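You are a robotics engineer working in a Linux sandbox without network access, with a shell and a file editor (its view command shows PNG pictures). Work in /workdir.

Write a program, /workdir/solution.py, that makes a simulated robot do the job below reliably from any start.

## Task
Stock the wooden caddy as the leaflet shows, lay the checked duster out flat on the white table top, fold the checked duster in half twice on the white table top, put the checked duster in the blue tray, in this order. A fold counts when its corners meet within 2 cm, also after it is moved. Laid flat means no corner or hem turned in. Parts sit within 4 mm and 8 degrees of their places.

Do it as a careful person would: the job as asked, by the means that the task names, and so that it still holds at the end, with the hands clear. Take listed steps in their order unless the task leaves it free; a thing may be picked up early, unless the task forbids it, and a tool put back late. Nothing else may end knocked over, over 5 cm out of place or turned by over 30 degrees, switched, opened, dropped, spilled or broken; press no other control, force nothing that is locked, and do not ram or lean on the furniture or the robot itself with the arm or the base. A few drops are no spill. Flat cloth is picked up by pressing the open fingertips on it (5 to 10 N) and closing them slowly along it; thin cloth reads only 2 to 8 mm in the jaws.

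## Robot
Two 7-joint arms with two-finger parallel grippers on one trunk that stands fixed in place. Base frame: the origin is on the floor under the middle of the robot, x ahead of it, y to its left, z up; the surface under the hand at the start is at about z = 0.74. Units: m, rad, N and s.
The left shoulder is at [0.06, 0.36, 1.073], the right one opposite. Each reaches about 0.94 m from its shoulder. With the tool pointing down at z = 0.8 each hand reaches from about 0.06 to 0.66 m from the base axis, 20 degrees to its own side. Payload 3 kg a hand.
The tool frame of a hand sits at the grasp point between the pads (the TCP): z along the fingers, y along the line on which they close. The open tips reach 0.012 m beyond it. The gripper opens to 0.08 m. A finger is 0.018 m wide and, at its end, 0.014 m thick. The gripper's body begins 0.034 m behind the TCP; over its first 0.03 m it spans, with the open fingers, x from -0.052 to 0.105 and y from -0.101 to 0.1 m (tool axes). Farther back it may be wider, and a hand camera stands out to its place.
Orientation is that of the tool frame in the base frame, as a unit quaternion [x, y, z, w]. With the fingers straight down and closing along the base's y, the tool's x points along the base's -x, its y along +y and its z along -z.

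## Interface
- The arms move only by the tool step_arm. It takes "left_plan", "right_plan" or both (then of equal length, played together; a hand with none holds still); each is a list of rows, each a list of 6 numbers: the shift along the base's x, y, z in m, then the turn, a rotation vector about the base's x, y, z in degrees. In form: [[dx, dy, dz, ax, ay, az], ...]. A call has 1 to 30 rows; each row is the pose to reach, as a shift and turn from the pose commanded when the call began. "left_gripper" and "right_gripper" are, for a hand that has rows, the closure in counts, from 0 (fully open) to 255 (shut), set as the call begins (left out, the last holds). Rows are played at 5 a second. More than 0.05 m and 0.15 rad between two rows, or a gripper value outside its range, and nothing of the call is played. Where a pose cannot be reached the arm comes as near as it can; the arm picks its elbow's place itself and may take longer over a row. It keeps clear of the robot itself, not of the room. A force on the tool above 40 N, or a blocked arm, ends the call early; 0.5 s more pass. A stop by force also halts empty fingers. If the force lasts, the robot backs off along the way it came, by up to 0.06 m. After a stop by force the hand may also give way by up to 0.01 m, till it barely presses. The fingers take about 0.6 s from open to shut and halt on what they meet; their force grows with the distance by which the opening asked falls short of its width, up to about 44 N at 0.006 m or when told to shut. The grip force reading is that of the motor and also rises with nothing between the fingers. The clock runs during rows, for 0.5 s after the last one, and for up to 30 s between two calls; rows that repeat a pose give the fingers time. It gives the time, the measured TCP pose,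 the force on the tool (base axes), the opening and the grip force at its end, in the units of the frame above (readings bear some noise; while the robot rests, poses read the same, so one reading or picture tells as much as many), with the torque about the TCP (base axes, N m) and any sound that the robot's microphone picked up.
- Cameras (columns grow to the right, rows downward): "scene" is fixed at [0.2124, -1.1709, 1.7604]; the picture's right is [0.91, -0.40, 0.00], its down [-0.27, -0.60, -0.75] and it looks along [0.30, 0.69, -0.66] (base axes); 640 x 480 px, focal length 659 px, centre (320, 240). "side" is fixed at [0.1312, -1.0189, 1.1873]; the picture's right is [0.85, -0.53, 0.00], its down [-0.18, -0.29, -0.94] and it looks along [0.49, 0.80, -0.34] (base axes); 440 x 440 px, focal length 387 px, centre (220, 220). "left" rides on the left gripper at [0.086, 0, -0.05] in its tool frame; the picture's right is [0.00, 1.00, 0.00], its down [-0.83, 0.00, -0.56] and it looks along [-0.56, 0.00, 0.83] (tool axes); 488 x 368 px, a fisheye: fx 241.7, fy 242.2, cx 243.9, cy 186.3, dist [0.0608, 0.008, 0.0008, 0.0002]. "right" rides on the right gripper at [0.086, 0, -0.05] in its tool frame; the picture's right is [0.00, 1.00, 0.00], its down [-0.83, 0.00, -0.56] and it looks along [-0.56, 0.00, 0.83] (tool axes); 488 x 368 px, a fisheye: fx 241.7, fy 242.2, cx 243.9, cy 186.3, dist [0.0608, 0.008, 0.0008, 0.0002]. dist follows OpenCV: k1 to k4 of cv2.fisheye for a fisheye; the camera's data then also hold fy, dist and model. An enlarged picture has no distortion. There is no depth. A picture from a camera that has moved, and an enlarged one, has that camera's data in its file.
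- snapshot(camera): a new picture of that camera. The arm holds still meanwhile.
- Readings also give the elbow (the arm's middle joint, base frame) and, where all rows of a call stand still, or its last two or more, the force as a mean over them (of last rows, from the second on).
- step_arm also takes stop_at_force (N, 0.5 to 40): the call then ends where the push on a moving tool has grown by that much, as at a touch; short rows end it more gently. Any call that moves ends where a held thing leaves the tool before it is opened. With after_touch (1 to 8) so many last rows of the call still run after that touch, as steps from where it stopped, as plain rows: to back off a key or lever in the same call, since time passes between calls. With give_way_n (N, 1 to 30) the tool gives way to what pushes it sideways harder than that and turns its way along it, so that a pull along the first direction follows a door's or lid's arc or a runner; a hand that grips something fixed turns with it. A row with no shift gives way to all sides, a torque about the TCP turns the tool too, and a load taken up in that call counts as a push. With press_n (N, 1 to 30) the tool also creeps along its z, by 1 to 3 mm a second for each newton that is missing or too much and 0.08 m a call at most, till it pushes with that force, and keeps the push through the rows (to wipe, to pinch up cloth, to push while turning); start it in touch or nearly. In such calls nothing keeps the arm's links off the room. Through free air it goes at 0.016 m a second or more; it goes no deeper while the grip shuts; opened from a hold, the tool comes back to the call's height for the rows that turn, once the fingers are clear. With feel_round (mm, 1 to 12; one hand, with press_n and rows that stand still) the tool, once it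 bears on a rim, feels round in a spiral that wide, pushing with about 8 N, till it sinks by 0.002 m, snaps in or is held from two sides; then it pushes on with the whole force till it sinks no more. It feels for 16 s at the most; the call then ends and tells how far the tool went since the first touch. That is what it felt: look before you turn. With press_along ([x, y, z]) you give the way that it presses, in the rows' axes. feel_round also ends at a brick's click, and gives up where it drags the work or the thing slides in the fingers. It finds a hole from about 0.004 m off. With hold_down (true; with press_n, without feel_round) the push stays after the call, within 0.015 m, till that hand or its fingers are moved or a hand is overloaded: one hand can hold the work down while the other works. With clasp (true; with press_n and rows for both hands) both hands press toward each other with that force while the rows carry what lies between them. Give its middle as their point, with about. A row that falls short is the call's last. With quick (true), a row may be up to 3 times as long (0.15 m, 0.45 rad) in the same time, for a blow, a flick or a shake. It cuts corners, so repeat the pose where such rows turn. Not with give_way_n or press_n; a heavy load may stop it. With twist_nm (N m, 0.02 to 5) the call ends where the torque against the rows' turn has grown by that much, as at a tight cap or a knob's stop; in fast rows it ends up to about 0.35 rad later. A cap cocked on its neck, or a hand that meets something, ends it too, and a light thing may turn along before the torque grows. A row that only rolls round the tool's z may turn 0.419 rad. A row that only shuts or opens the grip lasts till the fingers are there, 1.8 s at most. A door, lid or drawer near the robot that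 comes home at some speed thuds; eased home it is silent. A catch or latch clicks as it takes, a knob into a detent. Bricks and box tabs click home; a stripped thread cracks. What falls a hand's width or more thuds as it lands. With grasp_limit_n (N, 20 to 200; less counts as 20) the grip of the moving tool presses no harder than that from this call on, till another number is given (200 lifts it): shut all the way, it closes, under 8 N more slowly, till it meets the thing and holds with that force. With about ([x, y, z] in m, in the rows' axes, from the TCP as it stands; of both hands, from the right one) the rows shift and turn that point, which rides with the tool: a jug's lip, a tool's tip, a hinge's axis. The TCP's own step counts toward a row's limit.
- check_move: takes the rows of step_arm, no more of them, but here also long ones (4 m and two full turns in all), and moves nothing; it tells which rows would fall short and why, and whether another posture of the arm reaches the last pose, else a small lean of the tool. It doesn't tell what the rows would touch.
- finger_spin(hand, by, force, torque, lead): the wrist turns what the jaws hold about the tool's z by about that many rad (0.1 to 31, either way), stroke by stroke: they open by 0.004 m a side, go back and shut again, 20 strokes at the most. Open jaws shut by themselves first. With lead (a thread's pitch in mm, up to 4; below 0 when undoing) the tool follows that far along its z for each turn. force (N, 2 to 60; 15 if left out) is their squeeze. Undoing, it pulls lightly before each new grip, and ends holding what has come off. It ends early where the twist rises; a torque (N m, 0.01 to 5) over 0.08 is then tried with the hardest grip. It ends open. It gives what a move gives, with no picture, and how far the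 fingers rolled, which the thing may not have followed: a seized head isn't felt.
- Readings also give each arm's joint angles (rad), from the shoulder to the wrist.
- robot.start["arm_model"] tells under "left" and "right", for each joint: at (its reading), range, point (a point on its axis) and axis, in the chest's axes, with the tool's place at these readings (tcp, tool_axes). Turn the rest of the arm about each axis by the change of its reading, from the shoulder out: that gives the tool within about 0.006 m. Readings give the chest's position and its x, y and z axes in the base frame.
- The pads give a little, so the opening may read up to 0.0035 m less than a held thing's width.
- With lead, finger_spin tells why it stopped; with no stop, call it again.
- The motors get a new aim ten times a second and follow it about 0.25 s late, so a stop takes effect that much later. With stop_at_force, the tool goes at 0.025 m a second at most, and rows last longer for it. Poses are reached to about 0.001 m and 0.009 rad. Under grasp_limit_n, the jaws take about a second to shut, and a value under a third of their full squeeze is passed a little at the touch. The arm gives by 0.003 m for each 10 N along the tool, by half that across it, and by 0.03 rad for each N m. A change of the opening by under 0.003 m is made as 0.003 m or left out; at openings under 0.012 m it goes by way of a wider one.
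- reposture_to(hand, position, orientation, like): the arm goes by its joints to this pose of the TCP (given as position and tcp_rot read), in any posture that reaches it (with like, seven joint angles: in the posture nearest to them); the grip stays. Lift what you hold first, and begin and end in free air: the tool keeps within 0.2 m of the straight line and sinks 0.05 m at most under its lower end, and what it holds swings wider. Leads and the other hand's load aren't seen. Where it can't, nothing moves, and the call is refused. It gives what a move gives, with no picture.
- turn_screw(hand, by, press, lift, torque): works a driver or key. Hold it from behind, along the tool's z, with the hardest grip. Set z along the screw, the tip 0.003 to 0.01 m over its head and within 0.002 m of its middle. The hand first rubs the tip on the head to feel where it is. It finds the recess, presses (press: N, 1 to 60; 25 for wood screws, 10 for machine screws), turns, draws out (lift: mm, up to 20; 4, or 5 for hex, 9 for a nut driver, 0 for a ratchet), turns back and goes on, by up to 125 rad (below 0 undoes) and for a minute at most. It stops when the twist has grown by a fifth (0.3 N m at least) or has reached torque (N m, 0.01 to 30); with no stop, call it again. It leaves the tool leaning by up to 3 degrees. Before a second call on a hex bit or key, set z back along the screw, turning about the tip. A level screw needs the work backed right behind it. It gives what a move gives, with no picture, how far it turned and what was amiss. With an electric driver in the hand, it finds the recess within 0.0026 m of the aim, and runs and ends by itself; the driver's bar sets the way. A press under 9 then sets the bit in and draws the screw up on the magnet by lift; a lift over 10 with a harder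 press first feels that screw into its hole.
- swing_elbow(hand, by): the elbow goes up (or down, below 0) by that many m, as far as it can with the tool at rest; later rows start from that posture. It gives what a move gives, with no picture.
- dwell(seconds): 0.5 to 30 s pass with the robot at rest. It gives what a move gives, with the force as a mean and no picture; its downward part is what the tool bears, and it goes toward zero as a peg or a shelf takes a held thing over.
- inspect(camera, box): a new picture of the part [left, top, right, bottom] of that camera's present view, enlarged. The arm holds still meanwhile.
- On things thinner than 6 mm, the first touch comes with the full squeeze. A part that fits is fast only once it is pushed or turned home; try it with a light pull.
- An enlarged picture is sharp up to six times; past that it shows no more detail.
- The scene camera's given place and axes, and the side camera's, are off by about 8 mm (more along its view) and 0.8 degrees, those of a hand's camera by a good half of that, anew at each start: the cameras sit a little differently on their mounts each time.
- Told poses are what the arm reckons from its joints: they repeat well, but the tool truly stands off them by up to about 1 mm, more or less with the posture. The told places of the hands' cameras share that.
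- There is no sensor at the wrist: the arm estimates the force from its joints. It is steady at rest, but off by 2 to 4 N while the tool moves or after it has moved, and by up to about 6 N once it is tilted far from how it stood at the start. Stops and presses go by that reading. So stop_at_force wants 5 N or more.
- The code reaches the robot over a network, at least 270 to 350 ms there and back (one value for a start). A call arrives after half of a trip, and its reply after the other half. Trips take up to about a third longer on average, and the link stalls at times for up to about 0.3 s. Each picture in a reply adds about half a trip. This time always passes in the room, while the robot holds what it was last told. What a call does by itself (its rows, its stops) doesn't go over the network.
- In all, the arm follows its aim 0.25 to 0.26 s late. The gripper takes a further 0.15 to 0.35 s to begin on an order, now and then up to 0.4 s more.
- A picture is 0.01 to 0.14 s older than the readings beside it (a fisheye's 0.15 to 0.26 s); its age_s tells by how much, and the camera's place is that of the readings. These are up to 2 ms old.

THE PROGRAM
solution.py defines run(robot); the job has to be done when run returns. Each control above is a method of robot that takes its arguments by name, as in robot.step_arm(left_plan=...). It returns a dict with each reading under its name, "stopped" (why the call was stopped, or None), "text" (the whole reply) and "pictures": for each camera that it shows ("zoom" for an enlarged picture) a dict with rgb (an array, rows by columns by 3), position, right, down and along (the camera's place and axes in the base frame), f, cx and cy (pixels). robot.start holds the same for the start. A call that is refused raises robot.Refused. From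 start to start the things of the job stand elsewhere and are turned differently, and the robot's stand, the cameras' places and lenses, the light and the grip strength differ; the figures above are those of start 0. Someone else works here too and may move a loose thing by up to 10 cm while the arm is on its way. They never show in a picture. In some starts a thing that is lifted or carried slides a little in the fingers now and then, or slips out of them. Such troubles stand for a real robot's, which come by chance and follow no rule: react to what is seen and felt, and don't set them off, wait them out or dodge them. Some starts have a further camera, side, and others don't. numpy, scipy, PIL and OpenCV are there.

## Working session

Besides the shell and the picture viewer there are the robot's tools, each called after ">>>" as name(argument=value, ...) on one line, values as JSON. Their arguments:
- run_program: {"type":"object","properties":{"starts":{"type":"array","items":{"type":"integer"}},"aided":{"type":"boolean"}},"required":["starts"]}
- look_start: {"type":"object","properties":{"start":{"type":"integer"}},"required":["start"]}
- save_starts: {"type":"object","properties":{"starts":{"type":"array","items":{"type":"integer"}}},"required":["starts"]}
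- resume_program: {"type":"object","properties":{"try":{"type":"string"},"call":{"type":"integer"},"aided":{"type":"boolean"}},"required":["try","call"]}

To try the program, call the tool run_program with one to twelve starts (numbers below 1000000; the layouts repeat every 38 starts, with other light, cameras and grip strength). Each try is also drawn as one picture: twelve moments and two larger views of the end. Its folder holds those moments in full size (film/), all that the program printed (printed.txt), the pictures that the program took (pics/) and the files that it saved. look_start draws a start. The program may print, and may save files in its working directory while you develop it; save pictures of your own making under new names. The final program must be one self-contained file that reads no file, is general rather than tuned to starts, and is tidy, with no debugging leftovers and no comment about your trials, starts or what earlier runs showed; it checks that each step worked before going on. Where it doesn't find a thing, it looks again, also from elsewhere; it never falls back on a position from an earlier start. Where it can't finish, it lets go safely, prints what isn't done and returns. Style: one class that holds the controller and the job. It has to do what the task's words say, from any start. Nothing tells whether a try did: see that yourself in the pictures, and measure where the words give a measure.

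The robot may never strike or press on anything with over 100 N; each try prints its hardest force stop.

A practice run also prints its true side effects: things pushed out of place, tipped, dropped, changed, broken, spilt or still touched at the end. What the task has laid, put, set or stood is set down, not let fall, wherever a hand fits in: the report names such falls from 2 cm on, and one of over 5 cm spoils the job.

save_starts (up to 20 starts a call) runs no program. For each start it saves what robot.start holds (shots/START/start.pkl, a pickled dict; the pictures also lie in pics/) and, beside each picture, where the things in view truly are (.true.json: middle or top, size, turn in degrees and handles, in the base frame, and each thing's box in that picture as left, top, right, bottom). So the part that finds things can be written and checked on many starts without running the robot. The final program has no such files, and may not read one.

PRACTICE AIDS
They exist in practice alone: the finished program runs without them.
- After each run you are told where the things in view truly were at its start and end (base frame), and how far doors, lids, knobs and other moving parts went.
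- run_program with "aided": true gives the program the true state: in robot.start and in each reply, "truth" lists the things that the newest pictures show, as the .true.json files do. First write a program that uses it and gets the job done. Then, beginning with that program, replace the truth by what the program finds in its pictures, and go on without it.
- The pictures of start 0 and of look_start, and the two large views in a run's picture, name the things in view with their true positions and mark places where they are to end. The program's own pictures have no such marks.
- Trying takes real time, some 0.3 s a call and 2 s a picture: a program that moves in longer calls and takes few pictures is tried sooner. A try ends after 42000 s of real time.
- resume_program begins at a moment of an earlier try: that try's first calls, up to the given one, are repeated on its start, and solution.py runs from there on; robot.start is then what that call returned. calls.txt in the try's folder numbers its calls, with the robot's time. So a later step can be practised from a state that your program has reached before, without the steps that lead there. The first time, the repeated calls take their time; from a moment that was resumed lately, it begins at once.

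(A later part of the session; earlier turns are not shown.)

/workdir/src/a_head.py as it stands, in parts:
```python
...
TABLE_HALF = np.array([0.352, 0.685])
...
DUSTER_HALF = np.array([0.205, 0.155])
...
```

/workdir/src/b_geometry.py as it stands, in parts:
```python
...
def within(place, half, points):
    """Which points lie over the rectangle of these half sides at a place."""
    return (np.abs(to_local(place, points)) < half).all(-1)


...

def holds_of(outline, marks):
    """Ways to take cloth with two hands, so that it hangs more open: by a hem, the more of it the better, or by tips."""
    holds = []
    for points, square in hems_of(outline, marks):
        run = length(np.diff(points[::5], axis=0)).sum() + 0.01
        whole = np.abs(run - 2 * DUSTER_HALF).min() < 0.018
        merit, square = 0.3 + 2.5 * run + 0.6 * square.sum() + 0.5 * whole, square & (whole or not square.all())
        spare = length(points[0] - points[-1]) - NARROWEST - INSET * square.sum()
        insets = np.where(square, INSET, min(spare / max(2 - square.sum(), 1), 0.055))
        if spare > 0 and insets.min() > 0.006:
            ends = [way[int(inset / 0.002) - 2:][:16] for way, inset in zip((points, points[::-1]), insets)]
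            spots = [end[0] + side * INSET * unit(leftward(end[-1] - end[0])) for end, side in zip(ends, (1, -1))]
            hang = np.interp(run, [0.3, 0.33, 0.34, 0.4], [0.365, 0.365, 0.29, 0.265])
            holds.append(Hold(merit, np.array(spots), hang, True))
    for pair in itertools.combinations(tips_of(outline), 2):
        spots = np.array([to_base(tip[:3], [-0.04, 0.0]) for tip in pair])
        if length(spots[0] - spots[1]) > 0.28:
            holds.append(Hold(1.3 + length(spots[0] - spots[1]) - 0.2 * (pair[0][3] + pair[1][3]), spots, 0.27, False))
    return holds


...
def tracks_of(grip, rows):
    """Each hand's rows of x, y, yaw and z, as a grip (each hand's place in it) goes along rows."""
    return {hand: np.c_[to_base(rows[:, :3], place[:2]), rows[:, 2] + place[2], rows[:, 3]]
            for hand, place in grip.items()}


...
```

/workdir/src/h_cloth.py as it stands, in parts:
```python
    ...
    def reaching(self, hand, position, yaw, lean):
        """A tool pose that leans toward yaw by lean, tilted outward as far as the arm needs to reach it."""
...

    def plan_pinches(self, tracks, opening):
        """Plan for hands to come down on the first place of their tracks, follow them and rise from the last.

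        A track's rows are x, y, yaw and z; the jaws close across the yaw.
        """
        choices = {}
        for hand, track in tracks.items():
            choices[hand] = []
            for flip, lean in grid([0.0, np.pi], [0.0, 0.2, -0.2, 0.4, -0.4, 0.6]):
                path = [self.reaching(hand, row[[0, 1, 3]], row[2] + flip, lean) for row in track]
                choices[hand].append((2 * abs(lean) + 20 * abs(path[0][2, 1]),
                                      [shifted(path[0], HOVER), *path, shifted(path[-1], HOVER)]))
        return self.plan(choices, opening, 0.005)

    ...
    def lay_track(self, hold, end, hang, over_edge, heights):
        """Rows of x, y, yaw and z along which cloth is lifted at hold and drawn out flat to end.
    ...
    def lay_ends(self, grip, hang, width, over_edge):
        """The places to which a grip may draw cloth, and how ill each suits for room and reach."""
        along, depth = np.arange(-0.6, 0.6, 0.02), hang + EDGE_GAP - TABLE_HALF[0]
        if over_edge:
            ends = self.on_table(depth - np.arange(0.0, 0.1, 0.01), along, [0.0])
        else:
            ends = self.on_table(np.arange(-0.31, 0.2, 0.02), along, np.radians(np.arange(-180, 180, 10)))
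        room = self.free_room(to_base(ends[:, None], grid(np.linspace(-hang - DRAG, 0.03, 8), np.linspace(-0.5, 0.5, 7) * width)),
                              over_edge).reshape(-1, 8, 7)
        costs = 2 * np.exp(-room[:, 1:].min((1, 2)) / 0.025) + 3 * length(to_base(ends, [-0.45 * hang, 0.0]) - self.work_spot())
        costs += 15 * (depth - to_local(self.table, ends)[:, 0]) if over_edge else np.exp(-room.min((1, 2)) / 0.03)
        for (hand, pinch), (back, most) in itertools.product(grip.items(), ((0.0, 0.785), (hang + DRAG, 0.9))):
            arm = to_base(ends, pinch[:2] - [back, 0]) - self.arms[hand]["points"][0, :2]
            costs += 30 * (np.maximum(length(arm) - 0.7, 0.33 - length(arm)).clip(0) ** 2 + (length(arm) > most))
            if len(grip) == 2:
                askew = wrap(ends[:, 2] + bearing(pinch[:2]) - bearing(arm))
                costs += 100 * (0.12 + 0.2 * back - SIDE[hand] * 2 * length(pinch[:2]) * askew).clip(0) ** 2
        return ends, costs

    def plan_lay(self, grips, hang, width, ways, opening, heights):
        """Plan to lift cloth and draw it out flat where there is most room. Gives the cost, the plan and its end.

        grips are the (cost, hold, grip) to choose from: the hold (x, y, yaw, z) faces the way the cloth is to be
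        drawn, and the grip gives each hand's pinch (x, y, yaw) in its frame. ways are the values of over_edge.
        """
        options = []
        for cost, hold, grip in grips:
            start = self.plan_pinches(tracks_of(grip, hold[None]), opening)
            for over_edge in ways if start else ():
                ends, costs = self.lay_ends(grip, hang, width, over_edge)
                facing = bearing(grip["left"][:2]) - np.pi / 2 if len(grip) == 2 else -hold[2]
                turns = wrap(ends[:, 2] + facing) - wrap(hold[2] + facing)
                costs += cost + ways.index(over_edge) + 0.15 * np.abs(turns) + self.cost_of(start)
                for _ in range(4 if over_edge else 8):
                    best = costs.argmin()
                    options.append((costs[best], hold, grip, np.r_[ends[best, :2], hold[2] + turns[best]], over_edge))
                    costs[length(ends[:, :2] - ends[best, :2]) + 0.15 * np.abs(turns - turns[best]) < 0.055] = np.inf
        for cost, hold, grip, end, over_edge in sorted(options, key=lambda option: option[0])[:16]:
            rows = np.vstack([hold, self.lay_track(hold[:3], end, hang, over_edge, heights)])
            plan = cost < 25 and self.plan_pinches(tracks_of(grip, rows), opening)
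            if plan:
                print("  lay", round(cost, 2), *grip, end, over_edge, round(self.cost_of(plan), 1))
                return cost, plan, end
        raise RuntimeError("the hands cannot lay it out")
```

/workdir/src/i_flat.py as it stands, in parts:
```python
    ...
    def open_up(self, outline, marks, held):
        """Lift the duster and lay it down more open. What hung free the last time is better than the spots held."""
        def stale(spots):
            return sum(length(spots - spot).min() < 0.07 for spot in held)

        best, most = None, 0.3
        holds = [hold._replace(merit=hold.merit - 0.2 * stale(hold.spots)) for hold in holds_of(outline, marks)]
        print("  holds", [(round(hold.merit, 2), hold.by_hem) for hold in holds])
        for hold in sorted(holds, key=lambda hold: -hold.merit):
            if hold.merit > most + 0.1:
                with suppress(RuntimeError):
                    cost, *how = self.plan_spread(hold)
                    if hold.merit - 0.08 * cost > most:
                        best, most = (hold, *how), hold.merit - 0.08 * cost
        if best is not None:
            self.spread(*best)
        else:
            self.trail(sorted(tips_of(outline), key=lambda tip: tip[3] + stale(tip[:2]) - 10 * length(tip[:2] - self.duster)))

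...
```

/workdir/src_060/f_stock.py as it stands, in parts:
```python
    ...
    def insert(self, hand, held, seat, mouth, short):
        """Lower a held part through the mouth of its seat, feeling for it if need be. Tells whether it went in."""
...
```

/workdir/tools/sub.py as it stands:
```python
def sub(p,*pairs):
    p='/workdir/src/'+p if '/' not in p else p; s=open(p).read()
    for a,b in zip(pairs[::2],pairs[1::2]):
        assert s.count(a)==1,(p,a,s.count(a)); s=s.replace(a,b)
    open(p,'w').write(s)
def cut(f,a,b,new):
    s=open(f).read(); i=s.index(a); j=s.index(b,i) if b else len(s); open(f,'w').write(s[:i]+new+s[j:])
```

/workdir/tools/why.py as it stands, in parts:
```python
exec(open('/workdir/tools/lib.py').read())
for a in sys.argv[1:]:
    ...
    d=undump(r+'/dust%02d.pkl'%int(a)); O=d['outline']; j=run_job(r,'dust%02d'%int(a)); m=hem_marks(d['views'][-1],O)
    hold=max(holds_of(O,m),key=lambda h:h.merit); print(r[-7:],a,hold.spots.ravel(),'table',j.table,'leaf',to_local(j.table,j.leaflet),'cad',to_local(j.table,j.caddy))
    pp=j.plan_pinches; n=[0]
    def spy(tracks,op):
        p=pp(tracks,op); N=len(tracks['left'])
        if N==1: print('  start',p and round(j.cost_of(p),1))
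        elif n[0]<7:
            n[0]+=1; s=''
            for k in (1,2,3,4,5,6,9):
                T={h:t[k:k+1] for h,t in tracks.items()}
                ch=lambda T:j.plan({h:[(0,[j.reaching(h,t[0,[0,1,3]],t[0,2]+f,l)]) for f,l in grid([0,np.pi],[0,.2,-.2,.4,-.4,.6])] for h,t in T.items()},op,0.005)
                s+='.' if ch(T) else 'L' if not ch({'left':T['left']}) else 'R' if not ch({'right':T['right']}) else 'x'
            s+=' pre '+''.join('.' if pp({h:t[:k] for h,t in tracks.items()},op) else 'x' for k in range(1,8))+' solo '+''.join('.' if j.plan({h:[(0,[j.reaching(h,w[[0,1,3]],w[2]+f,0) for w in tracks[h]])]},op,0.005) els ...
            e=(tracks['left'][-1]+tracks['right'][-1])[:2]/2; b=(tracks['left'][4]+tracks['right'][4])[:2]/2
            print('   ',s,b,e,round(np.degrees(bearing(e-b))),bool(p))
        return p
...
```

```bash
cd /workdir && cat > /tmp/e.py <<'E'
import sys,re; sys.path.insert(0,'/workdir/tools')
from sub import *
f='src/h_cloth.py'
sub(f,'(0.0, 0.785)','(0.0, 0.815)','def plan_pinches(self, tracks, opening):','def plan_pinches(self, tracks, opening, leaning=np.inf):',
"the jaws close across the yaw.\n","the jaws close across the yaw. A hand may lean in the first rows.\n",
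'path = [self.reaching(hand, row[[0, 1, 3]], row[2] + flip, lean) for row in track]','path = [self.reaching(hand, row[[0, 1, 3]], row[2] + flip, lean * (k < leaning)) for k, row in enumerate(track)]',
'''                    options.append((costs[best], hold, grip, np.r_[ends[best, :2], hold[2] + turns[best]], over_edge))
''','''                    end = np.r_[ends[best, :2], hold[2] + turns[best]]
                    tracks = tracks_of(grip, np.vstack([hold, self.lay_track(hold[:3], end, hang, over_edge, heights)]))
                    options += [(costs[best], end, tracks, np.inf, over_edge), (costs[best] + 2, end, tracks, 3, over_edge)]
''','''        for cost, hold, grip, end, over_edge in sorted(options, key=lambda option: option[0])[:16]:
            rows = np.vstack([hold, self.lay_track(hold[:3], end, hang, over_edge, heights)])
            plan = cost < 25 and self.plan_pinches(tracks_of(grip, rows), opening)
''','''        for cost, end, tracks, leaning, over_edge in sorted(options, key=lambda option: option[0])[:20]:
            plan = cost < 25 and self.plan_pinches(tracks, opening, leaning)
''','round(cost, 2), *grip, end, over_edge,','round(cost, 2), *tracks, end, over_edge, leaning,','range(4 if over_edge else 8)','range(3 if over_edge else 6)')
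sub('b_geometry.py','def holds_of(outline, marks):','def holds_of(outline, marks, table):','''        whole = np.abs(run - 2 * DUSTER_HALF).min() < 0.018
''','''        overhangs = ~within(table, TABLE_HALF - 0.008, points[[0, -1]])
        whole, square = np.abs(run - 2 * DUSTER_HALF).min() < 0.018 or overhangs.sum() == 1, square | (overhangs > overhangs[::-1])
''','if spare > 0 and insets.min() > 0.006:','if spare > 0 and insets.min() > 0.006 and not overhangs.all():')
sub('i_flat.py','holds_of(outline, marks)]','holds_of(outline, marks, self.table)]')
sub('tools/why.py','holds_of(O,m)','holds_of(O,m,j.table)')
E
python3 /tmp/e.py; python3 tools/why.py 060_start8 5 6 7 060_start1 6 | grep lay; cat src/f_stock.py; grep -B3 -A12 -m1 "would not go" runs/060_start4/log.txt | cut -c1-220; grep -B8 -m1 "refused" runs/060_start5/log.txt | cut -c1-330;  tail -22 runs/060_start5/log.txt | cut -c1-200; grep -B6 -A8 "free way" runs/060_start14/log.txt | cut -c1-260
```

```text
    # ------------------------------------------------------------ stocking the caddy

    def plan_handling(self, hand, held, parts, spins, without=None, gaps=(0.0,)):
        """Plan the way straight down from carrying height to where a part rests as one of parts.

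        held is the part's pose in the tool frame, spins are the turns about its axis to choose from.
        Where the hand does not fit, the way may end short by one of gaps.
        """
        choices = []
        for part in parts:
            lift = max(CARRY_Z - hull_of(part, 0.0)[:, 2].min(), 0.05)
            for spin, short in grid(spins, gaps):
                low = pose_of(part) @ upright((0, 0, 0), spin) @ np.linalg.inv(held)
                if low[2, 2] < -0.5:
                    choices.append((150 * short + 3 * abs(low[2, 1]),
                                    [shifted(low, up) for up in (lift, short + 0.03, short)]))
        obstacles = [*self.obstacles(without), block(self.table, TABLE_HALF, TABLE_Z - 0.001)]
        return self.plan({hand: choices}, 2 * part.shape.radius + JAW_PLAY, 0.002, obstacles) if choices else None

    def plan_seating(self, hand, held, step):
        """Plan the way of a held part down into its seat."""
        gaps = (0.0, 0.006, 0.011, 0.015) if step.shape is ROLL else (0.0, 0.005)
        return self.plan_handling(hand, held, [step._replace(spot=to_base(self.caddy, step.spot))], SPINS, gaps=gaps)

    def plan_standing(self, hand, held, step):
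        """Plan the way of a held part down to stand on a free spot."""
        return self.plan_handling(hand, held, [step._replace(spot=self.free_spot())], SPINS, gaps=(0.0, 0.017))

    def plan_laying(self, hand, held, step):
        """Plan the way of a held part down to lie on a free spot, end on to the table's edge."""
        middle = self.free_spot() + [0, 0, step.shape.radius]
        parts = [step._replace(spot=middle - axis * step.shape.height / 2, axis=axis)
                 for axis in circle([0, 0, 0], 1, 24) if axis[:2] @ heading(self.table[2]) < -0.9]
        return self.plan_handling(hand, held, parts, (0.0, np.pi))

    def free_spot(self):
        """A spot of the table with room about it, in easy reach of both hands."""
        spots = self.on_table(np.arange(-0.26, 0.1, 0.02), np.arange(-0.5, 0.6, 0.02), [0.0])[:, :2]
        inland = 0.7 * (TABLE_HALF - np.abs(to_local(self.table, spots))).min(1)
        room = np.min([inland, *(side_gap(obstacle, spots) for obstacle in self.obstacles())], 0)
        strain = sum(np.maximum(np.abs(length(spots - self.arms[hand]["points"][0, :2]) - 0.55) - 0.1, 0) for hand in HANDS)
        return at_height(spots[np.argmax(np.minimum(room, 0.15) - 0.3 * strain)], TABLE_Z)

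    def plan_pick(self, part, step):
        """Plan to take a part so that it can be seated or, failing that, be set down for a better grip.

        Gives the plan, the part's pose in the tool frame, and the planner for putting it down.
        """
        shape, grips, picks = part.shape, [], {}
        if stands(part):
            ends = (self.plan_seating, self.plan_standing)
            for lean in (0.0, 0.25, -0.25, 0.38, 0.5, -0.5, 0.62, -0.62, 0.75):
                grips.append((2 * abs(lean), tool_pose([0, 0, shape.grip], 0.0, (lean, 0.0))))
        else:
            ends = (self.plan_standing, self.plan_laying)
            for lean in np.outer([0.0, 0.3, 0.6, 0.7, 0.8, 1.57, 2.35, 2.45, 2.55], [1, -1]).ravel()[1:]:
                along = shape.height / 2 + 0.6 * np.cos(lean) * (shape.grip - shape.height / 2)
                grips.append((abs(abs(lean) - np.arccos(np.clip(part.axis[2], -1, 1))),
                              tool_pose([0, 0, along], 0.0, (lean, 0.0))))
        versions = [part, flipped(part)] if shape.bore and not stands(part) else [part]
        for end in ends:
            best, least = None, np.inf
            for key, ((cost, grip), hand) in enumerate(itertools.product(grips, HANDS)):
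                cost, held = cost + length(part.spot[:2] - self.arms[hand]["points"][0, :2]), np.linalg.inv(grip)
                if cost < least and key not in picks:
                    picks[key] = self.plan_handling(hand, held, versions, SPINS, without=part)
                put = cost < least and picks[key] and end(hand, held, step)
                if put and cost + picks[key][hand]["cost"] + put[hand]["cost"] < least:
                    best, least = (picks[key], held, end), cost + picks[key][hand]["cost"] + put[hand]["cost"]
            if best:
                return best
        raise RuntimeError("no hand can get at it")

    def locate(self, step, mishap):
        """A loose part of the sort that a step needs. After a mishap it is sought about that spot first."""
        known = [part for part in self.loose if part[:2] == step[:2]]
        if known and mishap is None:
            return min(known, key=lambda part: (stands(part), length(part.spot - self.free_spot())))
        for offset in (None, 0.0, 0.06, -0.06) if mishap is not None else (0.0, 0.06, -0.06):
            if offset is None:
                views = [view for view in [self.look_at(mishap, 0.3, slant=0.2)] if view is not None]
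                for view in views:
                    self.follow_caddy(view)
            else:
                views = self.survey(offset)
                self.take_stock(views)
                self.loose = [part for part in self.loose if part[:2] != step[:2]]
            for spot in self.stray_spots(views, step.colour) if views else ():
                part = self.examine(step, spot)
                if part is not None:
                    self.loose = [other for other in self.loose if length(middle_of(other) - middle_of(part)) > 0.03]
                    self.loose.append(part)
                    self.find_parts(views)
                    return part
        raise RuntimeError("it was not found")

    def holds(self, hand, shape):
        """Whether the jaws stand as wide as a part."""
        return abs(self.opening(hand) - 2 * shape.radius + 0.003) < 0.0065

    def pick_part(self, part, plan, held, sure=False):
        """Take up a part as planned. Gives its pose in the tool frame, or None if it seems to have been moved."""
        (hand, way), = plan.items()
        self.take_up(plan)
        if not sure:
            self.find_parts([self.look(hand)])
        shifts = [now.spot - part.spot for now in self.loose if now[:2] == part[:2]]
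        if not shifts or length(shifts).min() > 0.005:
            return None
        top, near, low = (shifted(pose, level=min(shifts, key=length)) for pose in way["path"])
        self.move({hand: [top, near]}, opening=2 * part.shape.radius + JAW_PLAY)
        self.loose = [other for other in self.loose if length(middle_of(other) - middle_of(part)) > 0.012]
        if self.move({hand: [low]}, step=0.005, stop_at_force=8):
            raise RuntimeError("the fingers met something on the way down")
        self.set_jaws([hand], 0.0, grasp_limit_n=30)
        if not self.holds(hand, part.shape):
            self.release(hand, part.shape)
            raise RuntimeError("the fingers did not close on it")
        held = np.linalg.inv(self.pose(hand)) @ low @ held
        held[1, 3] = 0.0
        shell = [circle([0, 0, up], part.shape.radius - 0.007, 8) for up in (0.007, part.shape.height - 0.007)]
        self.load[hand] = np.insert(transform(held, np.vstack(shell)), 3, 0.009, 1)
        self.move({hand: [near, top]}, step=0.025)
        return held

    def follow_caddy(self, view):
        """The caddy's exact pose in a view that shows it, also if it has been moved; else None."""
        pose = self.fit_caddy(view)
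        if pose is None:
            nearby = self.caddy + grid(*[np.arange(-0.12, 0.13, 0.015)] * 2, np.arange(-0.75, 0.8, 0.15))
            pose = self.fit_caddy(view) if self.find_caddy([view], nearby) else None
        return pose

    def held_pose(self, view, shape, held):
        """The pose of a held part in the tool frame, as the camera of that hand sees it; it may have slid."""
        whole, expected = dict(view, image=view["whole"]), view["tool"] @ held
        steady, share = self.fit_part(whole, shape, expected, (0.002, 0.002, 0, 0, 0, 0))
        slid, slid_share = self.fit_part(whole, shape, expected, (0.004, 0.002, 0.004, 0, 0.1, 0), (14, 10, 6, 4, 2))
        print("  held", (np.linalg.inv(expected) @ steady)[:2, 3] * 1000, round(share, 2), (np.linalg.inv(expected) @ slid)[:3, 3] * 1000, np.degrees(slid[:2, 2]), round(slid_share, 2))
        return np.linalg.inv(view["tool"]) @ (slid if slid_share > max(share + 0.25, 0.55) else steady)

    def insert(self, hand, held, seat, mouth, short):
        """Lower a held part through the mouth of its seat, feeling for it if need be. Tells whether it went in."""
        for _ in range(3):
            miss = at_height(seat, mouth + 0.004) - (self.pose(hand) @ held)[:3, 3]
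            if length(miss[:2]) < 0.001 and abs(miss[2]) < 0.003:
                break
            self.move({hand: [shifted(self.aim[hand], up, miss) for up in (0.0, miss[2])]}, 0.025, settle=1)
        for again in (False, True):
            if again and (self.pose(hand) @ held)[2, 3] > mouth - 0.003:
                self.move({hand: [self.aim[hand]]}, settle=2, press_n=8, feel_round=4, press_along=[0, 0, -1])
            sink = (self.pose(hand) @ held)[2, 3] - seat[2] - short
            self.move({hand: [shifted(self.aim[hand], -sink)]}, 0.005, stop_at_force=7 + 7 * again)
            print("  left", ((self.pose(hand) @ held)[:3, 3] - seat) * 1000, short)
            if (self.pose(hand) @ held)[2, 3] < seat[2] + short + 0.005:
                return True
        return False

    def carry(self, hand, shape, plan):
        """Carry a held part to the start of a plan."""
        if plan is None:
            raise RuntimeError("the hand cannot put it there")
        self.take_up(plan)
        if not self.holds(hand, shape):
            raise RuntimeError("it slipped from the fingers")

    def seat_part(self, hand, held, step):
        """Set a held part in its seat, let go, and see that it sits there."""
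        for _ in range(4):
            plan, planned = self.plan_seating(hand, held, step), to_base(self.caddy, step.spot)
            self.carry(hand, step.shape, plan)
            view, before = self.look(hand), held
            self.note_held(view, held, step)
            caddy, held = self.follow_caddy(view), self.held_pose(view, step.shape, held)
            if caddy is None:
                self.take_stock(self.survey())
            elif length(transform(caddy, step.spot) - planned) < 0.008 and length(turn_between(before, held)) < 0.07:
                top, _, low = plan[hand]["path"]
                short = max((low @ before)[2, 3] - step.spot[2], 0.0)
                if self.insert(hand, held, transform(caddy, step.spot), step.shape.mouth, short):
                    break
                self.move({hand: [shifted(self.aim[hand], top[2, 3] - self.aim[hand][2, 3])]}, 0.02)
        else:
            raise RuntimeError("it would not go into its seat")
        self.release(hand, step.shape)
        if not self.sits(self.look(hand), step):
            raise RuntimeError("it does not sit in its place")

    def sits(self, view, step):
        """Whether a view shows the top of a step's part just where it belongs."""
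        self.fit_caddy(view)
        shape, seat = step.shape, upright(to_base(self.caddy, step.spot))
        strokes = np.vstack([rim([0, 0, shape.height], radius) for radius in (shape.radius, shape.bore) if radius])
        pose, share = fit_edges(view, strokes, seat, (0.002, 0.002, 0, 0, 0, 0))
        face = transform(pose, circle([0, 0, shape.height], shape.radius - 0.004))
        filled = np.nan_to_num(sample(view, face, tint(view["whole"], step.colour))).mean()
        print("  sits", (pose - seat)[:2, 3] * 1000, share, filled)
        return share > 0.28 and filled > 0.25 and length((pose - seat)[:2, 3]) < 0.0035

    def set_down(self, hand, held, step, planner):
        """Set a held part down on the table, where the planner finds room."""
        plan = planner(hand, held, step)
        self.carry(hand, step.shape, plan)
        _, near, low = plan[hand]["path"]
        self.move({hand: [near, shifted(low, 0.012)]}, 0.025)
        self.move({hand: [shifted(low, -0.002)]}, 0.004, stop_at_force=6)
        self.release(hand, step.shape)
        rest = low @ held
        self.loose.append(step._replace(spot=rest[:3, 3], axis=rest[:3, 2]))

    def release(self, hand, shape):
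        """Let go of a part and rise clear of it."""
        self.set_jaws([hand], 2 * shape.radius + JAW_PLAY)
        self.load[hand] = np.empty((0, 4))
        self.rise(hand)

    def rise(self, hand):
        """Take a hand straight up till it is over all the things on the table."""
        if self.aim[hand][2, 3] < CARRY_Z + 0.03:
            self.move({hand: [shifted(self.aim[hand], CARRY_Z + 0.04 - self.aim[hand][2, 3])]}, 0.03)

    def stock_part(self, step):
        """Bring a part into its seat: regrip it where need be, and seek it again after a mishap."""
        mishap, doubted = None, np.zeros(3)
        for _ in range(12):
            part, hand = self.locate(step, mishap), None
            if part.axis[2] > 0.99 and length(part.spot - to_base(self.caddy, step.spot)) < 0.004:
                self.loose = [other for other in self.loose if other is not part]
                break
            plan, held, end = self.plan_pick(part, step)
            (hand,), mishap = plan, None
            print("  plan", hand, end.__name__, np.degrees(np.arccos(-held[2, 2])))
            try:
                held = self.pick_part(part, plan, held, sure=length(part.spot - doubted) < 0.005)
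                if held is None:
                    doubted = part.spot
                    self.loose = [other for other in self.loose if length(other.spot - part.spot) > 0.003]
                    mishap = part.spot if self.missing(*step[:2]) > 0 else None
                elif step.shape is POT and stands(part) and self.opening(hand) < 2 * POT.rims[0][0] + 0.0005:
                    self.turn_over(hand, part)
                elif end == self.plan_seating:
                    self.seat_part(hand, held, step)
                    break
                else:
                    self.set_down(hand, held, step, end)
            except RuntimeError as trouble:
                print(f"Trouble with the {step.colour} {step.shape.name}: {trouble}")
                self.note_trouble(step)
                if len(self.load[hand]) and self.holds(hand, step.shape):
                    self.rise(hand)
                    self.set_down(hand, held, step, self.plan_standing if end == self.plan_seating else end)
                else:
                    self.load[hand], mishap = np.empty((0, 4)), self.aim[hand][:3, 3]
                    self.rise(hand)
                    self.set_jaws([hand], FULL_OPEN)
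        else:
            raise RuntimeError("it kept going astray")
        self.seated.append(step)

    def turn_over(self, hand, part):
        """Put back a pot whose slim end has shown that it stands on its lid, so that it can be turned."""
        self.move({hand: [shifted(self.aim[hand], TABLE_Z + POT.grip + 0.012 - self.aim[hand][2, 3])]}, 0.025)
        self.move({hand: [shifted(self.aim[hand], -0.014)]}, 0.004, stop_at_force=6)
        self.release(hand, POT)
        self.loose.append(flipped(part))

#233 401.8/374 step  l n5 p[0.7024, 0.1902, 0.816] f[1.1, -1.5, 0.2] w0.0517  stop_at_force stopped in row 3 (left hand): the force on the tool changed by as much as was asked; the commanded pose now lies on the row's li
  left [ 0.4561 -0.6847 20.7793] 0.0
#234 403.2/377 step  l n3 p[0.7014, 0.191, 0.8587] f[0.5, -0.3, -0.9] w0.0517  
Trouble with the amber tape roll: it would not go into its seat
#235 403.2/378 snap scene  
  TRUTH [([0.701, 0.189, 0.786], 0), ([0.702, 0.189, 0.767], 0), ([0.701, 0.191, 0.848], 0)]
#236 404.6/379 step  l n1 p[0.7013, 0.1912, 0.8798] f[0.5, -0.6, -1.2] w0.0517  
#237 406.3/381 repo  l n0 p[0.5825, 0.0755, 0.8601] f[0.1, -0.5, 0.0] w0.0517 dq 0.00 
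#238 407.9/382 step  l n4 p[0.583, 0.0754, 0.7726] f[0.0, -0.1, 0.3] w0.0517  
#239 409.6/384 step  l n4 p[0.583, 0.0753, 0.7601] f[1.6, -1.4, 4.4] w0.0517  stop_at_force 
#240 410.9/384 step  l n1 p[0.5829, 0.0752, 0.7579] f[0.0, -1.1, 1.4] w0.0646  
#241 412.8/385 step  l n5 p[0.5829, 0.0757, 0.8799] f[-0.4, -0.3, -0.2] w0.0646  
  plan left plan_seating 0.0
#242 414.7/387 repo  l n0 p[0.5831, 0.0756, 0.8598] f[0.3, 0.4, 0.5] w0.0646 dq 0.01 
#243 414.7/387 snap left  
#244 416.6/388 step  l n3 p[0.5827, 0.0759, 0.7903] f[0.4, -0.7, 0.9] w0.0646  
#179 327.5/310 repo  l n0 p[0.0953, 0.1456, 0.9647] f[-0.1, 1.0, -1.1] w0.065 dq 0.03 
Traceback (most recent call last):
  File "solution.py", line 591, in order
    reply = getattr(self.robot, control)(**arguments)
  File "solution.py", line 661, in travel
    self.reposture(hand, posture)
    ~~~~~~~~~~~~~~^^^^^^^^^^^^^^^
  File "solution.py", line 671, in reposture
    reply = self.order("reposture_to", hand=hand, position=tips[-1].tolist(), like=posture.tolist(),
  File "solution.py", line 2195, in logged
    r=order(control,**a); job.ncall+=1
  File "solution.py", line 593, in order
    raise RuntimeError(f"{control} was refused: {refusal}") from refusal
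RuntimeError: reposture_to was refused: it found no way there; nothing moved

The above exception was the direct cause of the following exception:

Traceback (most recent call last):
  File "solution.py", line 2295, in run
    job.stock_caddy(); print('STAGE stocked',job.ncall); dump('stocked',state(job))
    ~~~~~~~~~~~~~~~^^
  File "solution.py", line 2161, in stock_caddy
    raise RuntimeError(f"the {step.colour} {step.shape.name}: {trouble}") from trouble
RuntimeError: the amber tape roll: reposture_to was refused: it found no way there; nothing moved
#385 808.3/1341 insp right  
#386 810.6/1352 step  l n5 p[0.4237, -0.0874, 0.7574] f[-3.7, 3.8, 22.0] w0.0126 r n5 p[0.5816, -0.117, 0.7554] f[-0.5, -1.2, 15.6] w0.0031  press_n 
#387 812.5/1362 step  l n1 p[0.4234, -0.0892, 0.7576] f[-1.1, -1.1, 14.7] w0.0694 r n1 p[0.5818, -0.1166, 0.7553] f[0.5, -1.1, 13.4] w0.0687  press_n 
#388 813.9/1367 step  l n3 p[0.4235, -0.086, 0.7646] f[-0.3, -0.6, 0.8] w0.07 r n3 p[0.5798, -0.1172, 0.7618] f[0.2, 1.0, -2.0] w0.0697  
#389 815.7/1368 step  l n5 p[0.3991, -0.0811, 0.8447] f[0.1, -0.2, 0.5] w0.07 r n5 p[0.6037, -0.1225, 0.842] f[0.4, 1.4, -1.0] w0.0697  
Trouble the jaws would not shut on it
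Trouble the arms have no free wayTraceback (most recent call last):
  File "/workdir/tools/why.py", line 21, in <module>
    try: j.plan_spread(hold)
         ~~~~~~~~~~~~~^^^^^^
  File "<string>", line 1946, in plan_spread
  File "<string>", line 1917, in plan_lay
TypeError: spy() takes 2 positional arguments but 3 were given
```

```bash
cd /workdir && sed -i 's/def spy(tracks,op):/def spy(tracks,op,*k):/; s/p=pp(tracks,op);/p=pp(tracks,op,*k);/' tools/why.py; python3 tools/why.py 060_start8 5 6 7 060_start1 6 | grep lay; for s in 4 1; do echo == $s; grep -E "^  (left|sits|plan|TRUTH|SLID|stray|STRAY)|^Trouble with the a" runs/060_start$s/log.txt | cut -c1-150 | sed -n 22,46p; done; echo; grep -B12 "^#179" runs/060_start5/log.txt | cut -c1-200
```

```text
  lay 11.1 left right [ 0.8182 -0.0273 -0.044 ] True 3 1.3
  lay 8.39 left right [ 0.8082 -0.0268 -0.044 ] True inf 0.6
  lay 17.78 left right [ 0.8173 -0.0472 -0.044 ] True 3 8.2
  lay 2.39 left right [ 0.783  -0.0929 -0.168 ] True inf 1.3
== 4
  plan left plan_seating 0.0
  left [-0.2511  0.1342  0.4   ] 0.0
  sits [-0.2452 -0.6746] 0.9 1.0
  plan left plan_seating 0.0
  left [ 0.096   0.1589 11.3018] 0.01100000000000001
  sits [-0.4558 -0.8884] 0.3375 1.0
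  plan left plan_seating 0.0
  left [-0.6297  0.7603  0.1987] 0.0
  sits [-0.0738 -0.5186] 0.275 1.0
Trouble with the amber tape roll: it does not sit in its place
  TRUTH [([0.698, 0.188, 0.786], 0), ([0.699, 0.188, 0.767], 0), ([0.499, 0.553, 0.749], 0)]
  stray spot [0.4978 0.5196 0.768 ] 0.649266599401161
  stray spot [0.5018 0.5716 0.768 ] 0.385168449307189
  STRAY TRUTH [([0.698, 0.188, 0.786], 0), ([0.699, 0.188, 0.767], 0), ([0.499, 0.553, 0.749], 0)]
  stray [0.4987 0.5537 0.7502] [0.0156 0.0202 0.9997] [0.9884 0.987  0.9866 0.9842]
  plan left plan_seating 14.323944878270593
  left [ 1.0814 -1.1504 19.9   ] 0.0
  left [ 1.2814 -1.3504 19.9   ] 0.0
  left [ 0.9998 -0.3512 20.2081] 0.0
  left [ 1.3998 -0.6512 20.2081] 0.0
  left [ 0.0871 -0.6767 20.1966] 0.0
  left [ 0.6211 -0.45   20.0959] 0.0
  left [-0.1439 -0.2847 20.7793] 0.0
  left [ 0.4561 -0.6847 20.7793] 0.0
Trouble with the amber tape roll: it would not go into its seat
== 1
  plan left plan_seating 14.323944878270593
  left [0.2568 0.5133 0.7995] 0.0
  sits [-0.3475  0.14  ] 0.525 1.0
  plan left plan_seating 0.0
  left [-0.0518  0.2434  0.3005] 0.0
  sits [-0.2489 -0.4873] 0.575 1.0
  plan left plan_seating 0.0
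Trouble with the amber tape roll: it would not go into its seat
  TRUTH [([0.656, 0.376, 1.027], 9), ([0.583, 0.406, 0.749], 0), ([0.875, 0.399, 0.749], 0)]
  plan left plan_seating 0.0
  left [-0.3887 -0.8802 11.    ] 0.01100000000000001
  sits [-0.1522 -1.4482] 0.4375 1.0
  plan left plan_seating 0.0
  left [ 0.3456 -0.8004  0.0002] 0.0
  sits [ 0.2009 -0.9363] 0.45 1.0
  stray spot [0.8449 0.3877 0.768 ] 0.7072796406260308
  stray spot [0.8889 0.4117 0.768 ] 0.31374334730846143
  STRAY TRUTH [([0.799, 0.315, 0.767], 0), ([0.799, 0.316, 0.786], 0), ([0.875, 0.399, 0.749], 0)]
  stray [0.8746 0.399  0.7495] [-0.0381 -0.0153 -0.9992] [0.9873 0.9872 0.9858 0.9846]
  plan left plan_seating 14.323944878270593
Trouble with the amber tape roll: it would not go into its seat
  TRUTH [([0.799, 0.315, 0.767], 0), ([0.799, 0.316, 0.786], 0), ([0.655, 0.374, 1.028], 23)]
  plan left plan_seating 0.0
  left [ 0.2322 -0.3307 -0.001 ] 0.0
  sits [ 0.6141 -0.2989] 0.5625 1.0

#169 307.2/295 repo  r n0 p[0.5592, -0.0724, 1.0384] f[-0.1, 1.5, -0.1] w0.0799 dq 0.03 
#170 307.2/296 snap right  
#171 311.3/298 repo  r n0 p[0.3322, -0.5459, 1.0398] f[-0.9, 1.3, 1.5] w0.0799 dq 0.02 
#172 314.1/299 repo  l n0 p[0.5234, 0.1975, 1.0378] f[-0.9, -0.7, -0.8] w0.065 dq 0.03 
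#173 314.1/300 snap left  
#174 317.3/301 repo  l n0 p[0.4904, 0.4525, 1.0376] f[-0.6, 0.2, -1.8] w0.065 dq 0.01 
#175 317.3/302 snap left  
  stray spot [0.3527 0.4659 0.768 ] 0.5267547634656604
  stray spot [0.3367 0.5139 0.768 ] 0.2853239139786208
#176 322.7/307 repo  l n0 p[0.3746, 0.4942, 0.8766] f[-1.1, -1.2, -1.1] w0.065 dq 0.05 
#177 322.7/308 snap left  
#178 322.7/308 insp left  
#179 327.5/310 repo  l n0 p[0.0953, 0.1456, 0.9647] f[-0.1, 1.0, -1.1] w0.065 dq 0.03 
```

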